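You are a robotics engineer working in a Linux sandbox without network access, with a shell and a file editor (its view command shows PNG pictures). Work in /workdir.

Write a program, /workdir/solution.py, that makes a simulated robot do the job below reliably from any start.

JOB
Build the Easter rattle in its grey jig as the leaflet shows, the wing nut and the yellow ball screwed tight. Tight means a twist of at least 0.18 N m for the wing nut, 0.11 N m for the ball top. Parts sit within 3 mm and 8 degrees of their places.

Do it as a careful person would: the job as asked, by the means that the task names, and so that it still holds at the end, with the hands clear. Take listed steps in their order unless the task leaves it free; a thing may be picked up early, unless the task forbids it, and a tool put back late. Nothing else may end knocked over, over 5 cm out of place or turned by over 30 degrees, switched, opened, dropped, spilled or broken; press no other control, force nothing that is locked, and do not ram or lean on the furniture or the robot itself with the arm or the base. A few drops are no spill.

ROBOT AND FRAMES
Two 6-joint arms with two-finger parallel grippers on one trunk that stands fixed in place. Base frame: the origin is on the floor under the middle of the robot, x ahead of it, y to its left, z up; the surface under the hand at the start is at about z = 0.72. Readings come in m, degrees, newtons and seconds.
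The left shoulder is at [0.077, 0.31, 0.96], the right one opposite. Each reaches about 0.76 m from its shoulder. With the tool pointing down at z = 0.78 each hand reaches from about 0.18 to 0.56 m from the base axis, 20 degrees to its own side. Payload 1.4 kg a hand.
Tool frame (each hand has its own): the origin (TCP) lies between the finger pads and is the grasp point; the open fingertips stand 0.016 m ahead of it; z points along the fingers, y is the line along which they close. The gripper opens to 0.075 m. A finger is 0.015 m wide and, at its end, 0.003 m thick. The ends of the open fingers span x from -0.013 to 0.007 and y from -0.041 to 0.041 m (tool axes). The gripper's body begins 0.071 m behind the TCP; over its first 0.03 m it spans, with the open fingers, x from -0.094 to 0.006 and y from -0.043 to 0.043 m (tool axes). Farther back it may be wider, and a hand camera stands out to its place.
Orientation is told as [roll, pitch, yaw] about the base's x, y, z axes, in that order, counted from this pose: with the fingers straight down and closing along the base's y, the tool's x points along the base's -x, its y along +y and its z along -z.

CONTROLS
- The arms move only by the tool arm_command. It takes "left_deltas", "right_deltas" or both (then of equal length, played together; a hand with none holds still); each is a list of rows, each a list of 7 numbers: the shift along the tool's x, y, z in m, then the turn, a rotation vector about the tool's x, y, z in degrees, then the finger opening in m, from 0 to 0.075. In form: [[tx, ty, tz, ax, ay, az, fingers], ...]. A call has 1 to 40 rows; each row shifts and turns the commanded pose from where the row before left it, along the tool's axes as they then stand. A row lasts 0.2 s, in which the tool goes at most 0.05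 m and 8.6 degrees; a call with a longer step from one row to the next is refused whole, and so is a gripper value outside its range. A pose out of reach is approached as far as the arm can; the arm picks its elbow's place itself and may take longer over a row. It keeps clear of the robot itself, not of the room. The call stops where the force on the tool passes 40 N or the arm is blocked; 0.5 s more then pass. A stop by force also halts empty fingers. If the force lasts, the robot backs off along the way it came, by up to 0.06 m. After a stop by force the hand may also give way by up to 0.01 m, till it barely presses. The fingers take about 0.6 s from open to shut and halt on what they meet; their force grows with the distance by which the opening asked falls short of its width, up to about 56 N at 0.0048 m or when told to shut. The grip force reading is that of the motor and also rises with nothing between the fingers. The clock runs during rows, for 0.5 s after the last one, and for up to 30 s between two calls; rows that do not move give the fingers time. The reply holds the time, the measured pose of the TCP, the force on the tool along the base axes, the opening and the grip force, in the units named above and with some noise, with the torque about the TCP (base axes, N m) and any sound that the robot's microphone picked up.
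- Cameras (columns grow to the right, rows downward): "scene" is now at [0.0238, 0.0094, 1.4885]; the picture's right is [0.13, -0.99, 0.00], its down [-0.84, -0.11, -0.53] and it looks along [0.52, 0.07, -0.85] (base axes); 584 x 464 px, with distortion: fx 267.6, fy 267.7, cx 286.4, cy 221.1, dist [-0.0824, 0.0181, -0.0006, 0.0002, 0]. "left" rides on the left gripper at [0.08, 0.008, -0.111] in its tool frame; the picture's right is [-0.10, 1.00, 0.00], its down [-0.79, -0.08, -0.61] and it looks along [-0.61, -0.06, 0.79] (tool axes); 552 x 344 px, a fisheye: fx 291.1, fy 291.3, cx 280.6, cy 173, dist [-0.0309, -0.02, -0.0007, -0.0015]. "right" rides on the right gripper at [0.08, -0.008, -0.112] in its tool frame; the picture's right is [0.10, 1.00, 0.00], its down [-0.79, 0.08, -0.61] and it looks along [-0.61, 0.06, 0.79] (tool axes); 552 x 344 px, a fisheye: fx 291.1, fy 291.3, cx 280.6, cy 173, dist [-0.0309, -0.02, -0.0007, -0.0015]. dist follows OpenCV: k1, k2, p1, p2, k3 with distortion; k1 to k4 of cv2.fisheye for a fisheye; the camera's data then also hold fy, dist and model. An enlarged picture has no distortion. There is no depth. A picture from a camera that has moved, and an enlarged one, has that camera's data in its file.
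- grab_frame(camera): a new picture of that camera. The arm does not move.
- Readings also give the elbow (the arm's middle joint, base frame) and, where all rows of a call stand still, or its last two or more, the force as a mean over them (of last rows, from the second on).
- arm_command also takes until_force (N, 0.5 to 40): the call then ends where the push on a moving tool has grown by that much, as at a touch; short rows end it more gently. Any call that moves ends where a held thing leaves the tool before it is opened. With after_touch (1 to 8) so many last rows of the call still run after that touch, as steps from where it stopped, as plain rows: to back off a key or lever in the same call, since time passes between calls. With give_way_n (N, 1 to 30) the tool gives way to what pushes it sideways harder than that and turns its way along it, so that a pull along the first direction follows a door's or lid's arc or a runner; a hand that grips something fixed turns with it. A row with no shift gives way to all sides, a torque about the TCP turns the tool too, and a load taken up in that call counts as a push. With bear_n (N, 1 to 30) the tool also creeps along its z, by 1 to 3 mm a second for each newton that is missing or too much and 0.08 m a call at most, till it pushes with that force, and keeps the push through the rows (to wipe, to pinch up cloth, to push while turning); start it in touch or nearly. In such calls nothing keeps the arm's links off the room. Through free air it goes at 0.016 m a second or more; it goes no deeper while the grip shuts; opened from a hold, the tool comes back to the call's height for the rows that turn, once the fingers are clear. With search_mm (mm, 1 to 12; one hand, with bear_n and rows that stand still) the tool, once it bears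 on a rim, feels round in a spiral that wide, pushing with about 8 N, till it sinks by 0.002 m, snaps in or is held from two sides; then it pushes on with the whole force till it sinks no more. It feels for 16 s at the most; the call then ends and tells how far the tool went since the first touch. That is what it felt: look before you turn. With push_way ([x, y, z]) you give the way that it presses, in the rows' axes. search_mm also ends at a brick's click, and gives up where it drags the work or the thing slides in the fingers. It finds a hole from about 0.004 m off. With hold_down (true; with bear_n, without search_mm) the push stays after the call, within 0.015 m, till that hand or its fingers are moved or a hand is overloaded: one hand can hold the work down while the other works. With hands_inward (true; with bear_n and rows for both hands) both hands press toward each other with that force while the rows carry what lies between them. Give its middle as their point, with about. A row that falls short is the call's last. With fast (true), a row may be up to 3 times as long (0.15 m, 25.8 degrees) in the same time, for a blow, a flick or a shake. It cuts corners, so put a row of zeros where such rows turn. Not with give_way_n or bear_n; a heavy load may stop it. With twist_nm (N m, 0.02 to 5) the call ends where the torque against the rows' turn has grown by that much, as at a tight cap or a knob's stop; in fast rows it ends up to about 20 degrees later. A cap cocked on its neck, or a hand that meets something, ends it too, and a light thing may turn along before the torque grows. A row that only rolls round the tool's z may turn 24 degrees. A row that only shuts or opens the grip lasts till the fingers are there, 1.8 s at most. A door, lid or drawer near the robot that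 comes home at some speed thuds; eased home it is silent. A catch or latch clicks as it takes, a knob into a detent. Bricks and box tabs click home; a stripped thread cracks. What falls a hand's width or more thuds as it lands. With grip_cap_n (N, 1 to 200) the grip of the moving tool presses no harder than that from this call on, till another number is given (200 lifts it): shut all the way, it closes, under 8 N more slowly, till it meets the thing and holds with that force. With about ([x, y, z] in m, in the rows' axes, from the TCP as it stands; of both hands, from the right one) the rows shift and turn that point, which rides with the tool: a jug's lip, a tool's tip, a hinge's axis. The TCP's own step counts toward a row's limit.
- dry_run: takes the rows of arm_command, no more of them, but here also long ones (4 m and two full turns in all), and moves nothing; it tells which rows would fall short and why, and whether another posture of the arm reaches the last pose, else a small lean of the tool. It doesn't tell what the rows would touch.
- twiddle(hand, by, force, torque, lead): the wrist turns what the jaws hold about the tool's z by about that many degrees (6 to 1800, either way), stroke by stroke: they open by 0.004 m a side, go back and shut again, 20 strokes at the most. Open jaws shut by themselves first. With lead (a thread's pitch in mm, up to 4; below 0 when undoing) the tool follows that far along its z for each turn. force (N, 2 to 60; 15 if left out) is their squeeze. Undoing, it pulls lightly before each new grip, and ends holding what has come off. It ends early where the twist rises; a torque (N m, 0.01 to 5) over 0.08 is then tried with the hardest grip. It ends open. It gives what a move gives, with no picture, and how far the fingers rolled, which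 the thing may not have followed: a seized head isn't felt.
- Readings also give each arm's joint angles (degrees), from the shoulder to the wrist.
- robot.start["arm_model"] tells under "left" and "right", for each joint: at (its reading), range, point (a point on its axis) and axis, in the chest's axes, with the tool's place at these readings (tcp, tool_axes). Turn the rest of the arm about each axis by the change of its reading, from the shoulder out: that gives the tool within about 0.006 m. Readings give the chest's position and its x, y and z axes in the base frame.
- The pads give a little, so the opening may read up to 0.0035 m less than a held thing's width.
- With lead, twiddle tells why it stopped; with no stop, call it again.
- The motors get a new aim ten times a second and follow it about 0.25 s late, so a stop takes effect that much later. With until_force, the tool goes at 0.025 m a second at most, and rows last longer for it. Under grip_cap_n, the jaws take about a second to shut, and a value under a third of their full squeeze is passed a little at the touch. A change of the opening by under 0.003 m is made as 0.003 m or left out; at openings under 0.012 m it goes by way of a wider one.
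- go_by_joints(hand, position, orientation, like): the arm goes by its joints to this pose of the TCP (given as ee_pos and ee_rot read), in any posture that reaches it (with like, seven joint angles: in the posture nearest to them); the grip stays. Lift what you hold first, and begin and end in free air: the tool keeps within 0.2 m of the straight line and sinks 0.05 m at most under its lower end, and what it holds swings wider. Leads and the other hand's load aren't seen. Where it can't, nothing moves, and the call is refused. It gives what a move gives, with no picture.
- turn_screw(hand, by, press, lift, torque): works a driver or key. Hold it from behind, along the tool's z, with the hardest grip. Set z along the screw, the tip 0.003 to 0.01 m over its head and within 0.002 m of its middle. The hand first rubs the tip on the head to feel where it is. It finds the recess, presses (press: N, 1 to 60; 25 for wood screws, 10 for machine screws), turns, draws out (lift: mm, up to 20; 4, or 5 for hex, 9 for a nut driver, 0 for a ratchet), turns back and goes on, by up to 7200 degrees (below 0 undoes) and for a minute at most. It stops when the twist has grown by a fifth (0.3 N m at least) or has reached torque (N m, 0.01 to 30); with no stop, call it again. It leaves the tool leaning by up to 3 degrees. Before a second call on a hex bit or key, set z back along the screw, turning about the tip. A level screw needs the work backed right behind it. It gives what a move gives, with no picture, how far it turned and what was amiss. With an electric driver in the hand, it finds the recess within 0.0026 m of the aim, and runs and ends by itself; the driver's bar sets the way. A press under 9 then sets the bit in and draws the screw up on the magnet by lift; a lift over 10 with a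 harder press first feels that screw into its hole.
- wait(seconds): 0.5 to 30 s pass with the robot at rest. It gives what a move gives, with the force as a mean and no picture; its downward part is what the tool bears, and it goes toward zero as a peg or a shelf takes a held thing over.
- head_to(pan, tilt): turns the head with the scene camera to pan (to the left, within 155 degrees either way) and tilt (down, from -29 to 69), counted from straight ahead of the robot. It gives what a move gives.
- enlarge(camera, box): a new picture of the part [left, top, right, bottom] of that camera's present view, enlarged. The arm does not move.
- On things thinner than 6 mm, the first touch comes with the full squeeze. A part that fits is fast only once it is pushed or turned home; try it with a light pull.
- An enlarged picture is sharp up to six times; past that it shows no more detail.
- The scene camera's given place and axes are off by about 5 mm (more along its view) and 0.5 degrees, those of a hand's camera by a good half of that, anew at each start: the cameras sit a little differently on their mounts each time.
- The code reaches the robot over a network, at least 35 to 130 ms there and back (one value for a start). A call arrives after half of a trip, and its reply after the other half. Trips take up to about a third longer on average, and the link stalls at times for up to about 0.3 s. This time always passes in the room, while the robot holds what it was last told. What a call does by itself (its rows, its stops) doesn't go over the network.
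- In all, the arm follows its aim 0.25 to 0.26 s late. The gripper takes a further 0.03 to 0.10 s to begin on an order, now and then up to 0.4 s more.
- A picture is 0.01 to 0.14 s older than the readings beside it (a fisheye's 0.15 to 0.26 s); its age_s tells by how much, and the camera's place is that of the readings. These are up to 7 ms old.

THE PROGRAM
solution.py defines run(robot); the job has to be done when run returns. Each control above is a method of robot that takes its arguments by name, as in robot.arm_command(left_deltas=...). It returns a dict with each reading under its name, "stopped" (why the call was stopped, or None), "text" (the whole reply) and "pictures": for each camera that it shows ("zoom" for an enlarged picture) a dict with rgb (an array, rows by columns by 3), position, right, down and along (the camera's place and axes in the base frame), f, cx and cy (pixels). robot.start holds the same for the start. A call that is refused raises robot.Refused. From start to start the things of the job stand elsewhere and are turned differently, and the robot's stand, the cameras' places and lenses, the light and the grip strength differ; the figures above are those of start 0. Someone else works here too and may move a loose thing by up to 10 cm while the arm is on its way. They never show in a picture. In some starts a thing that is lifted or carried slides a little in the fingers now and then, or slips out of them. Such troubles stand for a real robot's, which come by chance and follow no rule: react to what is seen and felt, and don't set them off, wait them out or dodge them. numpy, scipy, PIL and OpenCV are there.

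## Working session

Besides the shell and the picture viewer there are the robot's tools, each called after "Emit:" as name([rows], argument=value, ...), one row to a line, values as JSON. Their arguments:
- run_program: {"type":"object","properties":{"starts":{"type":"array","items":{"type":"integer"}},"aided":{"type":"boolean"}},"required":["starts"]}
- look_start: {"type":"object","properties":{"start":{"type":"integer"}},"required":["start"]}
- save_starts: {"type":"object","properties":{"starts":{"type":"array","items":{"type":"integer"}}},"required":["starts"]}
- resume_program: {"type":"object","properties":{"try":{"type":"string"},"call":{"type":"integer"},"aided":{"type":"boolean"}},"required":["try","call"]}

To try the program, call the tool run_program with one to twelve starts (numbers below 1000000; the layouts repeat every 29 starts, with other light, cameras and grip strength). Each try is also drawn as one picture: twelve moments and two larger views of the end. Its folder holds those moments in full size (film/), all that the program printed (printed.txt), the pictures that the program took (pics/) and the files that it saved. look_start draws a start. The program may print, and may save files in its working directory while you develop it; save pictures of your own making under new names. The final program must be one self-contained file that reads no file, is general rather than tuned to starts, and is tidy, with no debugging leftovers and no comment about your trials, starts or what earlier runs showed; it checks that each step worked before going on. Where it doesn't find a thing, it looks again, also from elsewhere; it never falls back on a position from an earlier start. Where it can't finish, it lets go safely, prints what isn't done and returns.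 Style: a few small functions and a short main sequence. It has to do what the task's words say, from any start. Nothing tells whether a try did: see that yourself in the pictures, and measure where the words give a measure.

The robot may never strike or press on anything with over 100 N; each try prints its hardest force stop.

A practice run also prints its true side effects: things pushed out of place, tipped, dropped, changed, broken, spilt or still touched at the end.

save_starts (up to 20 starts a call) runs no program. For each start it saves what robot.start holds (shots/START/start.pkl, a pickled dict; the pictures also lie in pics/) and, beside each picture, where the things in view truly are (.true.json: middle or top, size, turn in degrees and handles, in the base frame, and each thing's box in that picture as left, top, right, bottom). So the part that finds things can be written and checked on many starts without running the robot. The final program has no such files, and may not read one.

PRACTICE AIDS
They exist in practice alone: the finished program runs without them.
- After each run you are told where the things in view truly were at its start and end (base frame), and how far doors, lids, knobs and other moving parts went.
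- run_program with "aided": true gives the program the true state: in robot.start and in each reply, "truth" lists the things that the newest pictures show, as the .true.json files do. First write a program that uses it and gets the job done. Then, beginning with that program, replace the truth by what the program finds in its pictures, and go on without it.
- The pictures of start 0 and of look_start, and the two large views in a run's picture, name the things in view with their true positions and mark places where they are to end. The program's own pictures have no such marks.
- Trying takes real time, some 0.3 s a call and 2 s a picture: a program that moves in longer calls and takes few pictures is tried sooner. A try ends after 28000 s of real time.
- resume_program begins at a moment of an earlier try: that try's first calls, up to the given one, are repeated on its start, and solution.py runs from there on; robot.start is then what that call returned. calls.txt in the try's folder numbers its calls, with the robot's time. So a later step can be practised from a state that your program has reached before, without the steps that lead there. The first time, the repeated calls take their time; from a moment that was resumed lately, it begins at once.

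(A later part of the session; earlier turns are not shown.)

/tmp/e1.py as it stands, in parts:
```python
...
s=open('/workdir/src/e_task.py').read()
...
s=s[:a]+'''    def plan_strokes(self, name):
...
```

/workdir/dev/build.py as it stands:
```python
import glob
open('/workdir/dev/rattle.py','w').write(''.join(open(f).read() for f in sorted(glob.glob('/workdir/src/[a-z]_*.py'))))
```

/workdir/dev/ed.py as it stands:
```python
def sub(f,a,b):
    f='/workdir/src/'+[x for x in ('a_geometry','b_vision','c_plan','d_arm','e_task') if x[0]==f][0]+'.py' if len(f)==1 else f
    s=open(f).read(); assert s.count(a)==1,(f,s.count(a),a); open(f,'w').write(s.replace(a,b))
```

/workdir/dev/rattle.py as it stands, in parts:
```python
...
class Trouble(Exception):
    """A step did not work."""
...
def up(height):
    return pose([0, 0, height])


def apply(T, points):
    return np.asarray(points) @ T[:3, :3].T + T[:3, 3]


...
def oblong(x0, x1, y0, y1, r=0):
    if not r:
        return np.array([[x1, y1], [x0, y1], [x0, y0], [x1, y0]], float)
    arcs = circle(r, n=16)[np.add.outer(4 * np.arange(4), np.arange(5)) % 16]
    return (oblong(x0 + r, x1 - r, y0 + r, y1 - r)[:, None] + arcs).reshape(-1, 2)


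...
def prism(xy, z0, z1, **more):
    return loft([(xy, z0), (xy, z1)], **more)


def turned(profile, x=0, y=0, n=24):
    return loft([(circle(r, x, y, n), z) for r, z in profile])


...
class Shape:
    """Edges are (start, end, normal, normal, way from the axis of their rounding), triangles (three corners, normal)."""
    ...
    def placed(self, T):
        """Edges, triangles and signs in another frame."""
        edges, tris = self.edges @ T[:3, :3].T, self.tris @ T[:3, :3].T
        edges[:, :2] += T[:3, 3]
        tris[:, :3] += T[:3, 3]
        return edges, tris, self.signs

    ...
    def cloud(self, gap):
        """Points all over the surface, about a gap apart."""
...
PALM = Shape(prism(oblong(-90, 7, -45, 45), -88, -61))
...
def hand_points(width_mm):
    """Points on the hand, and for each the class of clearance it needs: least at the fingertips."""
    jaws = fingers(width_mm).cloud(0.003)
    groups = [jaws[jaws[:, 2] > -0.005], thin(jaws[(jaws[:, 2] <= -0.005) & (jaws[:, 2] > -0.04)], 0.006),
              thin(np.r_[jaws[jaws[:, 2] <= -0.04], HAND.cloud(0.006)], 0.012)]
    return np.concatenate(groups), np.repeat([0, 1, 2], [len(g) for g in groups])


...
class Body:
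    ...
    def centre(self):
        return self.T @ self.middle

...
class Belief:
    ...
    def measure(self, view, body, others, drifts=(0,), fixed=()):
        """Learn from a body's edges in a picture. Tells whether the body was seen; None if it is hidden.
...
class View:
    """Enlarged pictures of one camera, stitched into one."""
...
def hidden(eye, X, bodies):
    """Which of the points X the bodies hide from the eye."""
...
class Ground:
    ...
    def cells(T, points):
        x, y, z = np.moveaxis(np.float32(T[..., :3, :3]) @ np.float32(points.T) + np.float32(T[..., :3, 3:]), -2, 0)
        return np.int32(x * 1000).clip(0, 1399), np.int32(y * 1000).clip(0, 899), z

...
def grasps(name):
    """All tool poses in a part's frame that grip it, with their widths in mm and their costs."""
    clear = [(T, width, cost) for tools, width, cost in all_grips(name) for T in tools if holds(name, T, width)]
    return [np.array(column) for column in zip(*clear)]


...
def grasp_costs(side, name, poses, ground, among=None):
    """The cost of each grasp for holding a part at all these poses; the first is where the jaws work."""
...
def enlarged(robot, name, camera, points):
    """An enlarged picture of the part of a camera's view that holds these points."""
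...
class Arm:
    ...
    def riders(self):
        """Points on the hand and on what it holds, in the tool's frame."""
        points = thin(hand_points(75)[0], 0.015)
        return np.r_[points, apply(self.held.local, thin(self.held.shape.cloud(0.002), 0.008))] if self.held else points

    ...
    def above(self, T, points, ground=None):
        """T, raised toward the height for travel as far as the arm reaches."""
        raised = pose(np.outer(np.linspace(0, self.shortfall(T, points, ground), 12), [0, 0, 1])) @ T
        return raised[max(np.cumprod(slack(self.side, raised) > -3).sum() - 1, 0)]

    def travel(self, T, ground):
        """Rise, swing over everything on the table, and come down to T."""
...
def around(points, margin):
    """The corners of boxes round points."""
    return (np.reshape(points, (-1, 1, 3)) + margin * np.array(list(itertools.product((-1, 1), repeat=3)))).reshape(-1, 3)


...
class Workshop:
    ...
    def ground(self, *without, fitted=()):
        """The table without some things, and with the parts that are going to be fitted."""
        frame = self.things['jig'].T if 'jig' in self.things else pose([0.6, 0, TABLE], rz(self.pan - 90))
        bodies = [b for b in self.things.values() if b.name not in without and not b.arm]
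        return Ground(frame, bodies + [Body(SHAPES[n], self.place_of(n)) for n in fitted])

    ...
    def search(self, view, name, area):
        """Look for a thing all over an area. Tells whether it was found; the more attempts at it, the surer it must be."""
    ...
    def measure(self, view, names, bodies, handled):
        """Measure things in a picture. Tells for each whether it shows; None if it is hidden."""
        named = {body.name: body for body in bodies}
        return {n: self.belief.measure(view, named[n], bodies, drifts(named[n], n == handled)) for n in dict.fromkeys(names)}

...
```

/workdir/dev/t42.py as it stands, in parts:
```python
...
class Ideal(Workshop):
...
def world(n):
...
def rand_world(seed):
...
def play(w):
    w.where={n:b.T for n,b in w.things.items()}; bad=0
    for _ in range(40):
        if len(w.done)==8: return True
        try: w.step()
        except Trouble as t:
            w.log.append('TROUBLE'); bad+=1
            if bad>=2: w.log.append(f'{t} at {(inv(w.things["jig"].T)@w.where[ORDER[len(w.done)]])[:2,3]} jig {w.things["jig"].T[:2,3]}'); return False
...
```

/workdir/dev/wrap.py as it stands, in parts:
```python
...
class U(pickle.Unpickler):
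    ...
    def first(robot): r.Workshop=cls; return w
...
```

```bash
cd /workdir/dev; cat wrap.py; cat t49.py; cat pc.py; grep -n "def measure" -A42 ../src/b_vision.py
```

```text
"""dev wrapper: logging, overlays, checkpoints"""
import pickle,time,os,sys,traceback
import numpy as np,cv2
import rattle as r, dbg
from rattle import *
np.set_printoptions(precision=1,suppress=True,linewidth=220)
LOG=None
class Counted:
    def __init__(s,robot,n=0): s._r=robot; s.n=n; s.start=robot.start; s.Refused=robot.Refused; s.truth={}; s.t=0
    def __getattr__(s,k):
        f=getattr(s._r,k)
        def g(**a):
            s.n+=1; x=f(**a); s.t=x.get('time_s',s.t)
            for t in (x.get('truth') or []): s.truth[t['name']]=t
            new={q:x[q] for q in x if q not in s.start and q not in ('truth','pictures') and not any(z in q for z in ('mean force','joints allow','times; it'))}
            if new: log('NEWKEY',new)
            s.last=x; return x
        return g
RB=None
def log(*a):
    global LOG
    if LOG is None: LOG=open('log.txt','a',buffering=1)
    print(f'[{RB.n} {RB.t:.0f}s]',*a,file=LOG)
def md(d): return np.r_[d[:3]*1000,np.degrees(d[3:])]
def trace(tag,*a): log(tag,*[md(x) if isinstance(x,np.ndarray) and x.shape==(6,) else round(x*1000,1) if isinstance(x,float) else x for x in a])
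def trace2(tag,*a):
    trace(tag,*a)
    if 'TROUBLE' in tag: save(W,'trouble')
r.trace=trace2
TN=dict(nut='wing nut',ball='ball top',handle='rattle handle',plain='plain cheek',cog='cog wheel',block='slotted end block',reed='wooden reed',painted='painted cheek')
def TRUTH(n):
    t=RB.truth.get(TN[n]); return f"true {t['centre']} {t['yaw']} {t['tilt']}" if t else ''
r.TRUTH=TRUTH
SC=[];DATA=[]
import atexit
def dump(): pickle.dump(DATA,open('data.pkl','wb'))
def NOTE(body,fits,best,seen):
    s,d,_=fits[best]
    if s: SC.append(f"{body.name}{'' if seen else '!'}{'*' if best else ''} {s:.2f}{f'({fits[0][0]:.2f})' if best else ''} {norm(d[:3])*1000:.1f}/{np.degrees(norm(d[3:])):.1f}")
r.NOTE=NOTE
_view=Arm.view
def view(self,points):
    v=_view(self,points); r._view=v
    return v
Arm.view=view
_look=Workshop.measure
def look(self,v,names,bodies,handled):
    if not v.camera.arm: keep(0,v)
    SC.clear(); x=_look(self,v,names,bodies,handled)
    os.makedirs('ov',exist_ok=True)
    cv2.imwrite(f'ov/{RB.n:04d}.jpg',dbg.draw(v,[b for b in bodies if b.name]),[1,90])
    log('  look' if v.camera.arm else '  lookH',f'f{v.f:.0f}','; '.join(SC)); return x
def keep(side,v):
    return
    os.makedirs('lk',exist_ok=True)
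    with open(f'lk/{RB.n}.pkl','wb') as f: P(f).dump((W,side,cv2.imencode('.jpg',v.rgb,[1,96])[1].tobytes(),v.f,v.c))
_hv=Workshop.head_view
def head_view(self,*a):
    v=_hv(self,*a); keep(0,v); return v
Workshop.head_view=head_view
Workshop.measure=look
_send=Arm.send
def send(self,aims,*a,**k):
    try: _send(self,aims,*a,**k)
    finally: logsend(self,aims)
def logsend(self,aims,k={}):
    n=self.name; R=self.reply; x=R['stopped'] or ' '.join(l[-110:] for l in R['text'].split('\n') if ': ' not in l[:28] and 'joints allow' not in l)
    lead=np.r_[(self.aim-self.read)[:3,3]*1000,np.degrees(rotvec(self.aim[:3,:3]@self.read[:3,:3].T))]
    log('  ',n[0],len(aims),'at',self.tool[:3,3]*1000,'lead',lead,'F',np.array(R[n+'_ft_force']),'M',np.array(R[n+'_wrist_torque'])*100,f"w{self.width*1000:.1f} g{R[n+'_grip_force']:.0f}",x or '',{k:v for k,v in k.items() if k!='rest'} or '',R.get('sound') or '')
    DATA.append((RB.n,self.side,self.aim,self.read,R[n+'_ft_force'],R[n+'_wrist_torque'],bool(self.held)))
Arm.send=send
for nm in ('scout','plan','pick','set_down','thread_on','screw','recover'):
    def mk(nm,f):
        def g(self,*a,**k):
            log('==',nm,*[x if isinstance(x,(str,int,np.integer)) else getattr(x,'name','') for x in a]); return f(self,*a,**k)
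        return g
    if hasattr(Workshop,nm): setattr(Workshop,nm,mk(nm,getattr(Workshop,nm)))
_lr=Workshop.look_round
def look_round(self,arm,*a):
    SC.clear(); x=_lr(self,arm,*a); v=r._view; os.makedirs('ov',exist_ok=True)
    cv2.imwrite(f'ov/{RB.n:04d}.jpg',dbg.draw(v,[*self.things.values(),arm.jaws]),[1,90])
    log('  round','; '.join(SC)); return x
Workshop.look_round=look_round
class P(pickle.Pickler):
    def persistent_id(s,o):
        if o is RB: return 'robot'
        if isinstance(o,np.ndarray) and o.dtype==np.uint8 and o.ndim==3: return o.shape
        if isinstance(o,Shape):
            for k,v in SHAPES.items():
                if v is o: return k
class U(pickle.Unpickler):
    def persistent_load(s,k): return RB if k=='robot' else np.zeros(k,np.uint8) if isinstance(k,tuple) else SHAPES[k]
def save(w,tag='',**extra):
    os.makedirs('ck',exist_ok=True)
    with open(f'ck/{RB.n}.pkl','wb') as f: P(f).dump((w,extra))
    log('CHECKPOINT',RB.n,tag)
def begin(robot,ck=None):
    global RB,W
    RB=Counted(robot,ck[1] if ck else 0)
    W,x=U(open(f'/workdir/runs/{ck[0]}/ck/{ck[1]}.pkl','rb')).load() if ck else (Workshop(RB),{})
    return W,x
r.SAVE=save

_sv=Workshop.survey
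def survey(self):
    log('== survey'); SC.clear(); v=_sv(self); os.makedirs('ov',exist_ok=True)
    cv2.imwrite(f'ov/{RB.n:04d}.jpg',dbg.draw(v,list(self.things.values())),[1,90])
    log('  look head','; '.join(SC),'missing',set(SHAPES)-set(self.things)); return v
Workshop.survey=survey
def main(robot,ck=None,most=8,steps=60,hook=None):
    w,x=begin(robot,ck); t0=time.time(); cls=r.Workshop
    def first(robot): r.Workshop=cls; return w
    r.MOST_MISHAPS,r.MOST_STEPS=most,steps
    try:
        if hook: hook(w,x)
        r.Workshop=first; r.run(RB)
    except Exception: log(traceback.format_exc()); print(traceback.format_exc()[-300:])
    print(f'real {time.time()-t0:.0f}s cpu {time.process_time():.0f}s'); dump()
"""replay a later survey: t49.py run firstpic ndone"""
import sys,copy,os,t40
from t40 import *
run,n0,nd=sys.argv[1],int(sys.argv[2]),int(sys.argv[3])
w,v=first(run,False)
def md(d): return np.r_[d[:3]*1000,np.degrees(d[3:])].round(1)
for n in ORDER[:nd]:
    w.put(n,w.seats(n)[0],1,1,like='jig'); w.done.append(n); w.tried[n].append(0)
w.robot.files=[f'/workdir/runs/{run}/pics/{n}_zoom.png' for n in range(n0,n0+8)]
area=apply(w.things['jig'].T,WORK_AREA); v=w.head_view(area,4,2)
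w.check_jig(v); w.check_jig(v)
r.NOTE=lambda body,fits,best,seen: print('    ',body.name,[(round(f[0],2),md(f[1]).tolist()) for f in fits],best,seen)
r.trace=print
name=ORDER[nd]; del w.things[name]; w.tried[name].append(0)
if hasattr(w,'brought'): w.brought.add(name)
w.head_view=lambda *a: v
w.survey(); print(w.done, name in w.things and w.in_place(name))
im=dbg.draw(v,[w.things[n] for n in ORDER[:nd+1] if n in w.things]); uv=v.pixels(around(w.seats('reed')[0][:3,3],.11)); lo,hi=uv.min(0).astype(int).clip(0),uv.max(0).astype(int)
import mont; mont.mont([i[lo[1]:hi[1],lo[0]:hi[0]] for i in (v.rgb[...,::-1],im)],sys.argv[4] if len(sys.argv)>4 else '/tmp/m.png',2,1.4)
if os.environ.get('ALL'):
    w.things.pop(name,None); shape=SHAPES[name]; out=[]
    for likelihood,T,bed,mask in w.guesses(v,name,area):
        aside,height,tilt=dict(table=(3,*UNEVEN.get(name,(0,0))),things=(3,3,3),rack=(0.8,0.3,1.2))[bed]
        S=level_doubt(T,(aside,aside,height),(tilt,tilt,1+0.3/shape.size))+doubt(.5,.1)
        edges,d,_=locate(v,Body(shape,T),S,w.things.values()); body=Body(shape,T).moved(d); c=coverage(v,body,mask)
        out.append((likelihood*max(c,0)**.5*max(edges,0)**2,likelihood,bed,round(edges,2),round(c,2),body.centre[:3,3],body.T[2,:3],len(outline(v,body,w.things.values())[0]),len(outline(v,body,[])[0]),body))
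    out.sort(key=lambda o:-o[0])
    for o in out[:8]: print(*o[:-1])
    uv=v.pixels(around(out[0][5],.08)); lo,hi=uv.min(0).astype(int).clip(0),uv.max(0).astype(int)
    mont.mont([dbg.draw(v,[o[-1]],w.things.values())[lo[1]:hi[1],lo[0]:hi[0]] for o in out[:3]],'/tmp/m.png',3,1.2)
if os.environ.get('PLAN'):
    p=w.things[name]; print(p.centre[:3,3],apply(inv(w.things['jig'].T),p.centre[:3,3]),p.T[2,:3],yaw(p.T))
    f=w.fetching(name,w.ground(name)); print({s:(np.isfinite(c).sum(),c.min()) for s,c in f.items()})
    f=w.fetching(name,Ground(w.things['jig'].T,[])); print('bare',{s:(np.isfinite(c).sum(),c.min()) for s,c in f.items()})
    x=w.plan(name,True); print(x[:2],x[2] and (x[2].func.__name__,(p.T@grasps(name)[0][x[1]])))
    uv=v.pixels(around(p.centre[:3,3],.07)); lo,hi=uv.min(0).astype(int).clip(0),uv.max(0).astype(int)
    mont.mont([i[lo[1]:hi[1],lo[0]:hi[0]] for i in (v.rgb[...,::-1],dbg.draw(v,[p]))],'/tmp/m.png',2,2)
    tools,widths,own=grasps(name); g=w.ground(name); T=up(w.sunk(p)+.002)@p.T
    for k in np.argsort(f[1])[:27]:
        pts,cl=hand_points(widths[k]+6); i,j,z=g.cells(g.back@T@tools[k],pts); d=z-g.maps[cl,i,j]; m=d.argmin()
        print(k,f[1][k].round(1),widths[k],'z',(T@tools[k])[:3,2].round(2),'y',(T@tools[k])[:3,1].round(2),'room',round(d[m]*1000),'at',i[m]-600,j[m]-500,round(z[m]*1000),'hand',(pts[m]*1000).round())
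"""pc.py run from to: picture number -> call, time"""
import sys,os
run=sys.argv[1]; a=sorted(int(f.split('_')[0]) for f in os.listdir(f'/workdir/runs/{run}/pics') if f.endswith('zoom.png'))
c=[l.split() for l in open(f'/workdir/runs/{run}/calls.txt') if 'enlarge' in l]
print(len(a),len(c),' '.join(f'{n}=c{x[0]}@{x[1]}' for n,x in zip(a,c) if int(sys.argv[2])<=n<=int(sys.argv[3])))
69:    def measure(self, view, body, others, drifts=(0,), fixed=()):
70-        """Learn from a body's edges in a picture. Tells whether the body was seen; None if it is hidden.
71-
72-        The body may have moved by the first covariance in drifts, or by a later one if that fits clearly better.
73-        The edges of bodies fixed to it help to find it.
74-        """
75-        A = adjoint(inv(body.centre)) @ (self.motion(body) - self.motion(view.camera))
76-        S = A @ self.P @ A.T + (doubt(0.8, 0.5) if fixed else doubt(0.12, 0.12))
77-        whole = body.moved(np.zeros(6))
78-        if fixed:
79-            whole.shape = Shape(*[b.shape.placed(inv(body.T) @ b.T) for b in (body, *fixed)])
80-        others = [b for b in others if b not in (body, *fixed)]
81-        if len(outline(view, whole, others)[0]) < 20:
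82-            return None
83-        fits = [locate(view, whole, S + drifts[0], others)]
84-        fits += [locate(view, whole, S + drift, others) for drift in drifts[1:] if fits[0][0] < 0.75]
85-        best = np.argmax([fit[0] - 0.1 * k for k, fit in enumerate(fits)])
86-        score, d, information = fits[best]
87-        shaded = body.name == 'handle' and body.arm is not None
88-        seen = score > LEAST_MATCH.get(body.name, 0.4) + (0.08 if best else -0.1 * shaded)
89-        NOTE(body, fits, best, seen)
90-        if body in self.rows:
91-            self.loosen(body, drifts[best if seen else 0])
92-        if not seen:
93-            return False
94-        W = inv(S + drifts[best])
95-        gain = self.P @ A.T
96-        step = gain @ W @ d
97-        self.P = self.P - gain @ (W - W @ inv(W + information) @ W) @ gain.T
98-        self.P = (self.P + self.P.T) / 2
99-        for member, k in self.rows.items():
100-            member.correct(step[k])
101-        return True
102-
103-
104-def gradients(rgb, blur):
105-    image = rgb.astype(np.float32)
106-    grey = image.mean(2, keepdims=True)
107-    gain = np.float32(140 / np.percentile(grey[::4, ::4], 75).clip(70, 200))
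108-    image = cv2.GaussianBlur(2 * image - grey, (0, 0), blur) * gain
109-    return [cv2.Sobel(image, cv2.CV_32F, *order, ksize=3, scale=1 / 8) for order in ((1, 0), (0, 1))]
110-
111-
```

```bash
cd /workdir; head -c 1500 runs/054_start1072/calls.txt; echo; wc -l runs/054_start*/calls.txt; ls runs/054_start1072; cat dev/sheet.py
```

```text
1 1.0 s arm_command
2 5.4 s arm_command
3 6.4 s arm_command
4 7.4 s arm_command
5 12.6 s arm_command
6 13.5 s arm_command
7 13.6 s enlarge
8 13.7 s enlarge
9 14.6 s enlarge
10 14.6 s enlarge
11 14.7 s enlarge
12 14.8 s enlarge
13 14.8 s enlarge
14 14.9 s enlarge
15 14.9 s enlarge
16 15.0 s enlarge
17 42.1 s arm_command
18 48.4 s arm_command
19 50.0 s arm_command
20 50.1 s enlarge
21 51.9 s arm_command
22 52.0 s enlarge
23 54.7 s arm_command
24 57.5 s arm_command
25 58.9 s arm_command
26 59.0 s enlarge
27 69.5 s arm_command
28 74.0 s arm_command
29 75.6 s arm_command
30 75.7 s enlarge
31 77.3 s arm_command
32 77.3 s enlarge
33 79.3 s arm_command
34 79.4 s enlarge
35 81.2 s arm_command
36 82.2 s arm_command
37 83.1 s arm_command
38 85.3 s arm_command
39 85.3 s enlarge
40 87.5 s arm_command
41 92.3 s arm_command
42 93.3 s arm_command
43 93.3 s enlarge
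44 95.6 s arm_command
45 95.7 s enlarge
46 96.1 s enlarge
47 97.3 s arm_command
48 97.4 s enlarge
49 97.9 s enlarge
50 98.9 s arm_command
51 99.0 s enlarge
52 99.3 s enlarge
53 100.3 s arm_command
54 100.3 s enlarge
55 100.6 s enlarge
56 101.6 s arm_command
57 101.7 s enlarge
58 102.0 s enlarge
59 103.0 s arm_command
60 103.1 s enlarge
61 103.5 s enlarge
62 104.5 s arm_command
63 104.5 s enlarge
64 104.8 s enlarge
65 105.9 s arm_command
66 105.9 s enlarge
67 106.2 s enlarge
68 107.2 s arm_command
69 107.3 s enlarge
70 107.6 s enlarge
71 108.6 s arm_command
72 108.7 s enlarge
73 109.0 s enlarge
74 110.0 s arm_command
75 110.1 s enla
  1372 runs/054_start1010/calls.txt
  1750 runs/054_start1040/calls.txt
  1292 runs/054_start1072/calls.txt
  1364 runs/054_start1093/calls.txt
  1452 runs/054_start1104/calls.txt
  1449 runs/054_start1138/calls.txt
  1431 runs/054_start1170/calls.txt
  1457 runs/054_start1202/calls.txt
  1390 runs/054_start1235/calls.txt
  1581 runs/054_start1269/calls.txt
  1456 runs/054_start1280/calls.txt
  1429 runs/054_start1317/calls.txt
 17423 total
calls.txt
film
film.png
pics
printed.txt
solution.py
"""sheet.py run from to [cols scale every]: labelled contact sheet"""
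import sys,os,json,cv2,mont,numpy as np
run,a,b=sys.argv[1],int(sys.argv[2]),int(sys.argv[3]); cols=int(sys.argv[4]) if len(sys.argv)>4 else 7; size=1400//cols; which=sys.argv[5] if len(sys.argv)>5 else 'all'; every=int(sys.argv[6]) if len(sys.argv)>6 else 1
ims=[]
for n in range(a,b):
    f=f'/workdir/runs/{run}/pics/{n:03d}_zoom.png'
    if not os.path.exists(f): continue
    p=json.load(open(f[:-3]+'json')); head=p['position'][2]>1.3
    if which=='head' and not head or which=='hand' and head: continue
    im=cv2.imread(f); k=size/max(im.shape[:2]); im=cv2.resize(im,None,fx=k,fy=k,interpolation=cv2.INTER_AREA); cv2.putText(im,str(n),(2,14),0,.5,(255,0,255),2); ims.append(im)
print(len(ims)); mont.mont(ims[::every],'/tmp/m.png',cols,1)
```

```bash
cd /workdir; ls runs/*/log.txt | wc -l; python - <<'E'
import glob,re
for f in sorted(glob.glob('runs/0[45]*/log.txt'))[-50:]:
    L=open(f).read().split('\n')
    for i,l in enumerate(L):
        if '== thread_on' in l:
            seg=[x for x in L[i:i+30] if 'look' in x or 'round' in x][:3]
            if len(seg)==3 and re.search(r'look f\d+ (nut|block [^;]*; painted)',seg[1]):
                print(f[5:-8],*[' | '+' '.join(re.findall(r'(?:painted|jig)\S* \S+',x)) for x in seg])
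E
```

```text
79
044_start16  | jig 0.75  | painted 0.81  | jig 0.79 painted 0.85
044_start17  | jig 0.75  | painted 0.85  | jig 0.73 painted 0.88
044_start44  | jig 0.80  | painted 0.88  | jig 0.71 painted 0.80
044_start45  | jig 0.72  | painted 0.86  | jig 0.65 painted 0.81
044_start47  | jig 0.76  | painted 0.90  | jig 0.73 painted 0.86
044_start48  | jig 0.72  | painted 0.76  | jig 0.77 painted 0.87
044_start49  | jig 0.75  | painted 0.82  | jig 0.70 painted 0.81
044_start51  | jig 0.82  | painted 0.86  | jig 0.75 painted 0.85
044_start52  | jig 0.70  | painted 0.85  | jig 0.70 painted 0.74
044_start54  | jig 0.81  | painted 0.85  | jig 0.68 painted 0.74
044_start55  | jig 0.68  | painted 0.85  | jig 0.78 painted 0.75
044_start74  | jig 0.77  | painted 0.82  | jig 0.76 painted 0.88
051_start503  | jig 0.62  | painted 0.71  | jig 0.74 painted 0.84
```

```bash
cd /workdir/dev; export PYTHONPATH=.:$PYTHONPATH OMP_NUM_THREADS=1 OPENBLAS_NUM_THREADS=1
cat > t51.py <<'E'
"""like t42, but logs grasp and the hand body's distance from the rattle at each pick and set-down"""
from t42 import *
import t42
def gap(s,tool):
    built=[s.things[n] for n in ('jig',*s.done)]
    P,c=hand_points(60)
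    return cKDTree(np.concatenate([apply(b.T,b.shape.cloud(.003)) for b in built])).query(apply(tool,P[c==2]))[0].min()*1000
_p,_s=Ideal.pick,Ideal.set_down
def pick(s,arm,name,k):
    _p(s,arm,name,k); g=gap(s,arm.tool); s.log[-1]+=f'{k}'+(f'[{g:.0f}]' if g<25 else ''); return True
def set_down(s,arm,spot):
    g=gap(s,spot@grasps(arm.held.name)[0][arm.grasp]); _s(s,arm,spot); s.log[-1]+=(f'[{g:.0f}]' if g<25 else '')
Ideal.pick,Ideal.set_down=pick,set_down
for a in sys.argv[1:]:
    n,_,seed=a.partition(':'); r.RANDOM=np.random.default_rng(int(seed or 0)); t0=time.time()
    w=rand_world(int(n[1:])) if n[0]=='r' else world(int(n))
    ok=play(w); print(a,'ok' if ok else 'FAIL',f'{time.time()-t0:.0f}s',' '.join(w.log).replace('table','T'),flush=True)
E
time python t51.py $(seq 0 28) > /tmp/old.txt; cat /tmp/old.txt
```

```text
0 ok 19s nut:l741>T handle:r345 plain:l1261>T plain:l1295 cog:l465[19] block:l29 reed:r950>T reed:l730 painted:l298 nut:r23>T nut:r31 ball:l111
1 ok 6s handle:l342 plain:l1543 cog:l465 block:l318 reed:l142 painted:l1285 nut:l23>T nut:l31[6] ball:l604
2 ok 6s handle:l402 plain:l1128 cog:l544 block:r402 reed:r872 painted:l1234 nut:l95>T nut:l29 ball:r3197[3]
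3 ok 9s handle:l344 plain:l1127 cog:l256 block:r980 reed:r951>T[19] reed:l815 painted:l1478>T painted:l1471 nut:l97>T nut:l29 ball:l1696
4 ok 10s handle:r345 plain:l1129 cog:l30 block:l894[23]>T block:r402 reed:r956 painted:l1383>T painted:l1422 nut:l97>T nut:l30 ball:l111
5 ok 9s handle:l343 plain:l2822>T plain:l1296 cog:l550[15] block:l976 reed:r951>T reed:l731[20] painted:l1004 nut:l23>T nut:l31 ball:l111
6 ok 10s nut:l927[11]>T handle:r345 plain:l1863 cog:l177[12] block:l400>T block:r402 reed:r871 painted:l1236 nut:r97>T nut:r31 ball:l111
7 ok 6s handle:l606 plain:l1129 cog:l177[22] block:l29 reed:r1194 painted:l298 nut:l23>T nut:l30 ball:r1036[3]
8 ok 8s ball:l403[13]>T handle:l342 plain:l1127 cog:l112[12] block:l978 reed:l369 painted:l1851 nut:l97>T[14] nut:l30 ball:l256[23]
9 ok 10s nut:l98[9]>T handle:r343 plain:l1217>T plain:l1294 cog:l320 block:r323>T block:r402 reed:r872 painted:l1234 nut:l29 ball:l1184[23]
10 ok 8s handle:r343 plain:l1834>T plain:r1349 cog:l112 block:r976 reed:r213 painted:l1234 nut:l97[4]>T[5] nut:l29 ball:l1184[14]
11 ok 10s handle:l402 plain:l1347[11]>T plain:l1539[10] cog:l544 block:l978 reed:l370 painted:l1282 nut:r152[11]>T nut:l23[22]>T nut:l30 ball:l256
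12 ok 10s handle:l669 plain:l3009[6]>T plain:l1295 cog:l544[7] block:l321>T block:r402 reed:r608 painted:l1382>T painted:l1422 nut:l23>T nut:l30 ball:r548
13 ok 8s nut:r1973[14]>T handle:r670 plain:r514>T[22] plain:r1261 cog:r401[24] block:r399[11] reed:r875 painted:r3007[23] nut:r97>T nut:r31 ball:r1697
14 ok 9s handle:l401 plain:l1218[16]>T plain:l1296 cog:l465 block:r691 reed:r869 painted:l714 nut:l11[2]>T nut:l23>T nut:l31 ball:r1467
15 ok 10s handle:l402 plain:l1044[15] cog:l465 block:r321>T block:r402 reed:r608 painted:l1383>T painted:l1422 nut:l97>T nut:l30 ball:l753[18]
16 ok 10s handle:r347 plain:l1349>T[19] plain:l567 cog:l463 block:r691>T block:r979 reed:r951>T reed:l255 painted:l947 nut:l97>T nut:l28 ball:l1327
17 ok 7s handle:r345 plain:l872 cog:l116[18] block:r402 reed:r608 painted:l298 nut:l23>T nut:r31[12] ball:r548[23]
18 ok 10s handle:r343 plain:l1540 cog:l400 block:r894[12]>T block:r402 reed:r872 painted:l1515 nut:l23>T nut:r29[17] ball:l112
19 ok 10s handle:r343 nut:r2175[5]>T plain:l1216>T plain:r1350 cog:l112 block:l399>T block:r402 reed:r872 painted:l1331>T painted:r1483 nut:r31 ball:l256
20 ok 9s block:l317[12]>T handle:l605 plain:l2074 cog:l544 block:l977 reed:l1119 painted:l1851 nut:l97>T nut:l31 ball:r978>T ball:l111[22]
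21 ok 7s handle:r345 plain:l607 cog:l465 block:l399>T block:r402 reed:r608 painted:l298 nut:l97>T nut:l30 ball:r260[24]
22 ok 10s nut:l578[15]>T handle:l400 plain:l319 cog:l257 block:r405 reed:r951>T reed:r817 painted:l1480>T painted:r2691 nut:r97>T nut:r31[21] ball:r260
23 ok 9s nut:l11[12]>T handle:l402 plain:l2075 cog:l464[6] block:r320>T[10] block:r402 reed:r608 painted:l1236 nut:r97>T nut:r31 ball:l111
24 ok 8s handle:r348 plain:l1130 cog:l177[18] block:l318 reed:r869 painted:l714 nut:r23>T nut:r31 ball:l1551[9]
25 ok 9s handle:l671 plain:l840>T plain:l1539 cog:l256 block:r1036>T block:l978 reed:l871 painted:l1382>T painted:l1704 nut:l23>T nut:l30[18] ball:l260[10]
26 ok 8s handle:l346 plain:l1005 cog:l111 block:l103[20] reed:r679>T reed:l731 painted:l1004 nut:l23>T nut:l31 ball:l604[21]
27 ok 14s block:l1500[12]>T handle:l400 plain:l1349>T plain:l277 cog:l545 block:r329 reed:r951>T reed:r817 painted:l1383>T painted:r2691 nut:l9[4]>T nut:r22[11]>T nut:r30 ball:l31[14]
28 ok 11s block:l896>T handle:l345 plain:l1376 cog:l177 block:l318 reed:r951>T reed:l731 painted:l1285 nut:l155[2]>T nut:l23>T nut:l31 ball:l1185
real	4m31.101s
user	4m11.077s
sys	0m8.465s
```

```bash
cd /workdir/dev; export PYTHONPATH=.:$PYTHONPATH OMP_NUM_THREADS=1 OPENBLAS_NUM_THREADS=1
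python - <<'E'
from ed import sub
sub('a',"""HAND = Shape(PALM.placed(np.eye(4)), turned([(30, -205), (30, -88)], -44, n=12),
""","""HAND = Shape(PALM.placed(np.eye(4)), turned([(30, -205), (30, -88)], -44, n=12), prism(oblong(-95, -70, -20, 20), -135, -88),
""")
sub('c',"""MAKESHIFT = 4  # the cost of a grip that is good for carrying a part, but not for fitting it
""","""MAKESHIFT = 4  # the cost of a grip that is good for carrying a part, but not for fitting it
CRAMPED = 1.5  # the cost of each wider clearance that the hand's body lacks
""")
sub('c',"CLEARANCES = ((2, 0.0008), (2, 0.003), (7, 0.005))  #","CLEARANCES = ((2, 0.0008), (2, 0.003), (7, 0.005), (14, 0.005), (24, 0.005))  #")
sub('c',"""        return clear


def sure_grips""","""        return clear

    def cramp(self, tools):
        \"\"\"The cost of tool poses at which the body of the open hand comes near to something.\"\"\"
        points, classes = hand_points(60)
        i, j, z = self.cells(self.back @ tools, points[classes == 2])
        return CRAMPED * sum((z < heights[i, j]).any(-1) for heights in self.maps[2:])


def sure_grips""")
sub('c',"""    total = total + first[:, 0] + np.minimum(second[:, 0], 30)
""","""    costs = [cost + ground.cramp(spots @ tools[np.int32(k)]) for cost, _, k in (first.T, second.T)]
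    total = total + costs[0] + np.minimum(costs[1], 30)
""")
sub('e',"""        return {side: costs + grasp_costs(side, name, [T, up(0.04) @ T], ground) for side in self.arms}
""","""        fetch = {side: costs + grasp_costs(side, name, [T, up(0.04) @ T], ground) for side in self.arms}
        for cost in fetch.values():
            cost[np.isfinite(cost)] += ground.cramp(T @ tools[np.isfinite(cost)])
        return fetch
""")
E
python build.py; time python t51.py $(seq 0 28) > /tmp/new.txt; cat /tmp/new.txt
```

```text
0 ok 20s nut:l741>T handle:r345 plain:l1261>T plain:l1295 cog:l464 block:l29 reed:r949>T reed:l730 painted:l298 nut:r23>T nut:r31 ball:l111
1 ok 7s handle:l342 plain:l1543 cog:l465 block:l318 reed:l142 painted:l1285 nut:l23>T nut:l31 ball:l604
2 ok 13s ball:r2909[10]>T handle:l402 plain:l1128 cog:l544 block:r402 reed:r872 painted:l1234 nut:l95>T nut:l29 ball:l1408
3 ok 12s handle:l344 plain:l1127 cog:l256 block:r980 reed:r950>T reed:l727 painted:l1478>T painted:l1471 nut:l97>T nut:l29 ball:l1696
4 ok 12s block:l317[13]>T handle:r345 plain:l1129 cog:l29[22] block:r402 reed:r683 painted:l1383>T painted:l1422 nut:l97>T nut:l30 ball:l111
5 ok 13s handle:l343 plain:l2822>T plain:l1296 cog:l550[15] block:l976 reed:r951>T reed:l731 painted:l1004 nut:l23>T nut:l31 ball:l111
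6 ok 15s nut:l927[11]>T handle:r345 plain:l1863 cog:l32 block:l400>T block:r402 reed:r871 painted:l1236 nut:r97>T nut:r31 ball:l111
7 ok 14s ball:r1036[22]>T handle:l606 plain:l1129 cog:l177[22] block:l29 reed:r1194 painted:l298 nut:l22>T nut:l30 ball:l1617
8 ok 13s ball:l403[13]>T handle:l342 plain:l1127 cog:l464 block:l978 reed:r951>T reed:l728 painted:l1851 nut:l97>T nut:l30 ball:l256
9 ok 12s nut:l99[10]>T handle:r343 plain:l1217>T plain:l1294 cog:l320 block:r322>T block:r402 reed:r872 painted:l1234 nut:l29 ball:l318
10 ok 11s nut:l97[4]>T handle:r343 plain:l1834>T plain:r1349 cog:l112 block:r976 reed:r213 painted:l1234 nut:l29 ball:l547
11 ok 13s nut:l153[7]>T handle:l402 plain:l843[23]>T plain:l1539[25] cog:l544 block:l978 reed:l868 painted:l1282 nut:l23>T nut:l30 ball:l256
12 ok 12s plain:l2861[20]>T handle:l669 plain:l1295 cog:l174 block:l321>T block:r402 reed:r608 painted:l1382>T painted:l1422 nut:l23>T nut:l30 ball:r548
13 ok 10s nut:r878[15]>T handle:r670 plain:r514>T plain:r286 cog:r113 block:r401 reed:r875 painted:r2372[21] nut:r97>T nut:r31 ball:r1697
14 ok 10s nut:l20[6]>T handle:l401 plain:l963>T plain:l1296 cog:l465 block:r691 reed:r869 painted:l714 nut:l31 ball:r1467
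15 ok 11s handle:l402 plain:l1045[22] cog:l465 block:r321>T block:r402 reed:r608 painted:l1383>T painted:l1422 nut:l97>T nut:l30 ball:l465
16 ok 13s handle:r347 plain:l1349>T plain:l832 cog:l463 block:r836>T block:r979 reed:r951>T reed:l255 painted:l947 nut:l97>T nut:l28 ball:l1327
17 ok 10s cog:l259[10]>T handle:r345 plain:l872 cog:l400 block:r402 reed:r608 painted:l298 nut:r97>T nut:r31 ball:r548[23]
18 ok 12s handle:r343 plain:l1540 cog:l400 block:r892>T block:r402 reed:r872 painted:l1515 nut:l23>T nut:l29 ball:l112
19 ok 14s nut:r2175[5]>T handle:r343 plain:l1216>T plain:r1350 cog:l112 block:l399>T block:r402 reed:r872 painted:l1331>T painted:r1483 nut:r31 ball:l256
20 ok 8s block:l29[16]>T handle:l605 plain:l2074 cog:l544 block:l977 reed:l1119 painted:l1851 nut:l97>T nut:l31 ball:r978>T ball:l1119
21 ok 9s handle:r345 plain:l607 cog:l465 block:l399>T block:r402 reed:r608 painted:l298 nut:l97>T nut:l30 ball:r1988
22 ok 11s nut:l580>T handle:l400 plain:l319 cog:l257 block:r405 reed:r951>T reed:r817 painted:l1480>T painted:r2691 nut:r97>T nut:r31[21] ball:r260
23 ok 11s nut:l11[12]>T handle:l402 plain:l2075 cog:l114[21] block:r319>T block:r402 reed:r608 painted:l1236 nut:l23>T nut:l30 ball:l111
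24 ok 9s handle:r348 plain:l1130 cog:l401[25] block:l318 reed:r869 painted:l714 nut:r23>T nut:r31 ball:l461
25 ok 9s handle:l671 plain:l840>T plain:l1539 cog:l256 block:r1036>T block:l978 reed:l871 painted:l1382>T painted:l1704 nut:l23>T nut:l30 ball:l404[18]
26 ok 13s ball:l1181[19]>T handle:l346 plain:l1005 cog:l111 block:l111>T block:l318 reed:r879>T reed:l812 painted:l1004 nut:l23>T nut:l31 ball:l1185
27 ok 16s block:l1500[12]>T nut:l10>T handle:l400 plain:l1349>T plain:l277 cog:l545 block:r329 reed:r951>T reed:r817 painted:l1383>T painted:r3009 nut:l22>T nut:r29 ball:l1553
28 ok 15s block:l894>T handle:l345 plain:l1376 cog:l177 block:l318 reed:r950>T reed:l731 painted:l1285 nut:l601>T nut:l97>T nut:l31 ball:l1185
real	5m46.867s
user	5m19.518s
sys	0m10.355s
```

```bash
cd /workdir/dev; export PYTHONPATH=.:$PYTHONPATH OMP_NUM_THREADS=1 OPENBLAS_NUM_THREADS=1
python - <<'E'
from ed import sub
sub('c',"CRAMPED = 1.5  # the cost of each wider clearance that the hand's body lacks","CRAMPED = (1.5, 1, 0.5)  # the costs of lacking each of the wide clearances round the hand's body")
sub('c',"return CRAMPED * sum((z < heights[i, j]).any(-1) for heights in self.maps[2:])","return sum(cost * (z < heights[i, j]).any(-1) for cost, heights in zip(CRAMPED, self.maps[2:]))")
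sub('c',"(14, 0.005), (24, 0.005))","(13, 0.005), (22, 0.005))")
E
python build.py; time python t51.py $(seq 0 28) > /tmp/new2.txt; cat /tmp/new2.txt; for f in old new new2; do grep -o '>T' /tmp/$f.txt | wc -l; done
```

```text
0 ok 23s nut:l741>T handle:r345 plain:l1261>T plain:l1295 cog:l465[19] block:l29 reed:r949>T reed:l730 painted:l298 nut:r23>T nut:r31 ball:l111
1 ok 8s handle:l342 plain:l1543 cog:l465 block:l318 reed:l142 painted:l1285 nut:l23>T nut:l31 ball:l604
2 ok 12s ball:r2909[10]>T handle:l402 plain:l1128 cog:l544 block:r402 reed:r872 painted:l1234 nut:l95>T nut:l29 ball:l1552[24]
3 ok 11s handle:l344 plain:l1127 cog:l256 block:r980 reed:r950>T reed:l727 painted:l1478>T painted:l1471 nut:l97>T nut:l29 ball:l1696
4 ok 12s handle:r345 plain:l1129 cog:l29[22] block:l894[23]>T block:r402 reed:r956 painted:l1383>T painted:l1422 nut:l97>T nut:l30 ball:l111
5 ok 12s handle:l343 plain:l2822>T plain:l1296 cog:l550[15] block:l976 reed:r951>T reed:l731 painted:l1004 nut:l23>T nut:l31 ball:l111
6 ok 14s nut:l927[11]>T handle:r345 plain:l1863 cog:l320 block:l400>T block:r402 reed:r871 painted:l1236 nut:r97>T nut:r31 ball:l111
7 ok 8s handle:l606 plain:l1129 cog:l177[22] block:l29 reed:r1194 painted:l298 nut:l23>T nut:l30 ball:r1036[3]
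8 ok 12s ball:l403[13]>T handle:l342 plain:l1127 cog:l464 block:l978 reed:r951>T reed:l728 painted:l1851 nut:l97>T nut:l30 ball:l256[23]
9 ok 13s nut:l99[10]>T handle:r343 plain:l1217>T plain:l1294 cog:l320 block:r322>T block:r402 reed:r872 painted:l1234 nut:l29 ball:l1040
10 ok 10s handle:r343 plain:l1834>T plain:r1349 cog:l112 block:r976 reed:r213 painted:l1234 nut:l97[4]>T nut:l29 ball:l1184[14]
11 ok 12s handle:l402 plain:l1099[15]>T plain:l1539[20] cog:l544 block:l978 reed:l370 painted:l1282 nut:l152[11]>T nut:l23>T nut:l30 ball:l256
12 ok 12s plain:l2861[20]>T handle:l669 plain:l1295 cog:l751[21] block:l321>T block:r402 reed:r608 painted:l1382>T painted:l1422 nut:l23>T nut:l30 ball:r548
13 ok 11s nut:r878[15]>T handle:r670 plain:r514>T[21] plain:r1261 cog:r401[24] block:r401 reed:r875 painted:r3007[23] nut:r97>T nut:r31 ball:r1697
14 ok 11s handle:l401 plain:l1218[16]>T plain:l1296 cog:l465 block:r691 reed:r869 painted:l714 nut:l11[2]>T nut:l23>T nut:l31 ball:r1467
15 ok 13s handle:l402 plain:l1045[22] cog:l465 block:r321>T block:r402 reed:r608 painted:l1383>T painted:l1422 nut:l97>T nut:l30 ball:l465
16 ok 16s handle:r347 plain:l1349>T plain:l832 cog:l463 block:r691>T block:r979 reed:r951>T reed:l255 painted:l947 nut:l97>T nut:l28 ball:l1327
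17 ok 8s handle:r345 plain:l872 cog:l116[18] block:r402 reed:r608 painted:l298 nut:r97>T nut:r31 ball:r548[23]
18 ok 13s handle:r343 plain:l1540 cog:l400 block:r1037[21]>T block:r402 reed:r872 painted:l1515 nut:l23>T nut:l29 ball:l112
19 ok 17s handle:r343 nut:r2175[5]>T plain:l1216>T plain:r1350 cog:l112 block:l399>T block:r402 reed:r872 painted:l1331>T painted:r1483 nut:r31 ball:l256
20 ok 11s block:l317[12]>T handle:l605 plain:l2074 cog:l544 block:l977 reed:l1119 painted:l1851 nut:l97>T nut:l31 ball:r978>T ball:l1119
21 ok 10s handle:r345 plain:l607 cog:l465 block:l399>T block:r402 reed:r608 painted:l298 nut:l97>T nut:l30 ball:r260[24]
22 ok 12s nut:l579[19]>T handle:l400 plain:l319 cog:l257 block:r405 reed:r951>T reed:r817 painted:l1480>T painted:r2691 nut:r97>T nut:r31[21] ball:r260
23 ok 14s nut:l155[14]>T handle:l402 plain:l2075 cog:l114[21] block:r319>T block:r402 reed:r608 painted:l1236 nut:r97>T nut:r31 ball:l111
24 ok 12s handle:r348 plain:l1130 cog:l177[18] block:l318 reed:r869 painted:l714 nut:r23>T nut:r31 ball:l463[13]
25 ok 11s handle:l671 plain:l840>T plain:l1539 cog:l256 block:r1036>T block:l978 reed:l871 painted:l1382>T painted:l1704 nut:l23>T nut:l30 ball:l404[18]
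26 ok 12s handle:l346 plain:l1005 cog:l111 block:l398[25]>T block:l318 reed:r950>T reed:l731 painted:l1004 nut:l23>T nut:l31 ball:l604[21]
27 ok 19s block:l1500[12]>T handle:l400 plain:l1349>T plain:l277 cog:l545 block:r329 reed:r951>T reed:r817 painted:l1383>T painted:r2691 nut:l153[5]>T nut:r97>T nut:r31 ball:l1553
28 ok 18s block:l895>T handle:l345 plain:l1376 cog:l177 block:l318 reed:r950>T reed:l731 painted:l1285 nut:l155[2]>T nut:l23>T nut:l31 ball:l1185
82
87
85
real	6m4.516s
user	5m28.129s
sys	0m20.132s
```

```bash
cd /workdir/dev; export PYTHONPATH=.:$PYTHONPATH OMP_NUM_THREADS=1 OPENBLAS_NUM_THREADS=1
python - <<'E'
from ed import sub
sub('c',"CRAMPED = (1.5, 1, 0.5)","CRAMPED = (3.5, 1, 0.4)")
sub('e','''        if with_head or edge_on:
            view = View([enlarged(self.robot, 'scene', self.head, around(part.centre[:3, 3], 0.09))], self.head)
            handled = name if edge_on or not seen[0] else None
            seen.append(self.measure(view, ['jig', *beside, name], bodies + arm.blinds, handled)[name])
        return any(seen) or False not in seen
''','''        if with_head or edge_on:
            seen.append(self.head_look(arm, name, beside, name if edge_on or not seen[0] else None))
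        return any(seen) or False not in seen

    def head_look(self, arm, name, beside=(), handled=None):
        """Measure a part and things beside it past an arm. Tells whether the part shows; None if it is hidden."""
        view = View([enlarged(self.robot, 'scene', self.head, around(self.things[name].centre[:3, 3], 0.09))], self.head)
        return self.measure(view, ['jig', *beside, name], [*self.things.values(), arm.jaws, *arm.blinds], handled)[name]
''')
sub('e','''        arm.travel(arm.above(peek @ goal(entry), arm.riders()), self.ground())
''','''        arm.travel(arm.above(peek @ goal(entry), arm.riders()), self.ground())
        if name == 'nut' and self.head_look(arm, 'painted') is False:
            raise Trouble('the painted cheek has left its place')
''')
E
python build.py; time python t51.py $(seq 0 28) > /tmp/new2.txt; cat /tmp/new2.txt; for f in old new new2; do grep -o '>T' /tmp/$f.txt | wc -l; done
```

```text
0 ok 24s nut:l741>T handle:r345 plain:l1261>T plain:l1295 cog:l465[19] block:l29 reed:r949>T reed:l730 painted:l298 nut:r23>T nut:r31 ball:l111
1 ok 8s handle:l342 plain:l1543 cog:l465 block:l318 reed:l142 painted:l1285 nut:l23>T nut:l31 ball:l604
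2 ok 14s ball:r2909[10]>T handle:l402 plain:l1128 cog:l544 block:r402 reed:r872 painted:l1234 nut:l95>T nut:l29 ball:l1552[24]
3 ok 10s handle:l344 plain:l1127 cog:l256 block:r980 reed:r950>T reed:l727 painted:l1478>T painted:l1471 nut:l97>T nut:l29 ball:l1696
4 ok 12s handle:r345 plain:l1129 cog:l29[22] block:l894[23]>T block:r402 reed:r956 painted:l1383>T painted:l1422 nut:l97>T nut:l30 ball:l111
5 ok 13s handle:l343 plain:l2822>T plain:l1296 cog:l550[15] block:l976 reed:r951>T reed:l731 painted:l1004 nut:l23>T nut:l31 ball:l111
6 ok 14s nut:l927[11]>T handle:r345 plain:l1863 cog:l320 block:l400>T block:r402 reed:r871 painted:l1236 nut:r97>T nut:r31 ball:l111
7 ok 10s handle:l606 plain:l1129 cog:l177[22] block:l29 reed:r1194 painted:l298 nut:l23>T nut:l30 ball:r607[3]>T ball:l1041
8 ok 13s ball:l403[13]>T handle:l342 plain:l1127 cog:l464 block:l978 reed:r951>T reed:l728 painted:l1851 nut:l97>T nut:l30 ball:l256[23]
9 ok 14s nut:l99[10]>T handle:r343 plain:l1217>T plain:l1294 cog:l320 block:r322>T block:r402 reed:r872 painted:l1234 nut:l29 ball:l1040
10 ok 12s nut:l97[4]>T handle:r343 plain:l1834>T plain:r1349 cog:l112 block:r976 reed:r213 painted:l1234 nut:l29 ball:l1184[14]
11 ok 12s handle:l402 plain:l1099[15]>T plain:l1539[20] cog:l544 block:l978 reed:l370 painted:l1282 nut:l152[11]>T nut:l23>T nut:l30 ball:l256
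12 ok 12s plain:l2861[20]>T handle:l669 plain:l1295 cog:l751[21] block:l321>T block:r402 reed:r608 painted:l1382>T painted:l1422 nut:l23>T nut:l30 ball:r548
13 ok 11s nut:r878[15]>T handle:r670 plain:r514>T[21] plain:r1261 cog:r401[24] block:r401 reed:r875 painted:r3007[23] nut:r97>T nut:r31 ball:r1697
14 ok 12s handle:l401 plain:l1218[16]>T plain:l1296 cog:l465 block:r691 reed:r869 painted:l714 nut:l9[11]>T nut:l23>T nut:l31 ball:r1467
15 ok 13s handle:l402 plain:l1045[22] cog:l465 block:r321>T block:r402 reed:r608 painted:l1383>T painted:l1422 nut:l97>T nut:l30 ball:l465
16 ok 15s handle:r347 plain:l1349>T plain:l832 cog:l463 block:r691>T block:r979 reed:r951>T reed:l255 painted:l947 nut:l97>T nut:l28 ball:l1327
17 ok 8s handle:r345 plain:l872 cog:l116[18] block:r402 reed:r608 painted:l298 nut:r97>T nut:r31 ball:r548[23]
18 ok 11s handle:r343 plain:l1540 cog:l400 block:r1037[21]>T block:r402 reed:r872 painted:l1515 nut:l23>T nut:l29 ball:l112
19 ok 14s handle:r343 nut:r2175[5]>T plain:l1216>T plain:r1350 cog:l112 block:l399>T block:r402 reed:r872 painted:l1331>T painted:r1483 nut:r31 ball:l256
20 ok 9s block:l317[12]>T handle:l605 plain:l2074 cog:l544 block:l977 reed:l1119 painted:l1851 nut:l97>T nut:l31 ball:r978>T ball:l1119
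21 ok 9s handle:r345 plain:l607 cog:l465 block:l399>T block:r402 reed:r608 painted:l298 nut:l97>T nut:l30 ball:r260[24]
22 ok 12s nut:l579[19]>T handle:l400 plain:l319 cog:l257 block:r405 reed:r951>T reed:r817 painted:l1480>T painted:r2691 nut:r97>T nut:r31[21] ball:r260
23 ok 14s nut:l155[14]>T handle:l402 plain:l2075 cog:l114[21] block:r319>T block:r402 reed:r608 painted:l1236 nut:r97>T nut:r31 ball:l111
24 ok 10s handle:r348 plain:l1130 cog:l177[18] block:l318 reed:r869 painted:l714 nut:r23>T nut:r31 ball:l463[13]
25 ok 10s handle:l671 plain:l840>T plain:l1539 cog:l256 block:r1036>T block:l978 reed:l871 painted:l1382>T painted:l1704 nut:l23>T nut:l30 ball:l404[18]
26 ok 8s handle:l346 plain:l1005 cog:l111 block:l103[20] reed:r879>T reed:l811 painted:l1004 nut:l23>T nut:l31 ball:l2331[22]
27 ok 16s block:l1500[12]>T handle:l400 plain:l1349>T plain:l277 cog:l545 block:r329 reed:r951>T reed:r817 painted:l1383>T painted:r2691 nut:l153[5]>T nut:r97>T nut:r31 ball:l1553
28 ok 14s block:l895>T handle:l345 plain:l1376 cog:l177 block:l318 reed:r950>T reed:l731 painted:l1285 nut:l9[12]>T nut:l23>T nut:l31 ball:l1185
82
87
85
real	5m55.754s
user	5m23.862s
sys	0m11.177s
```

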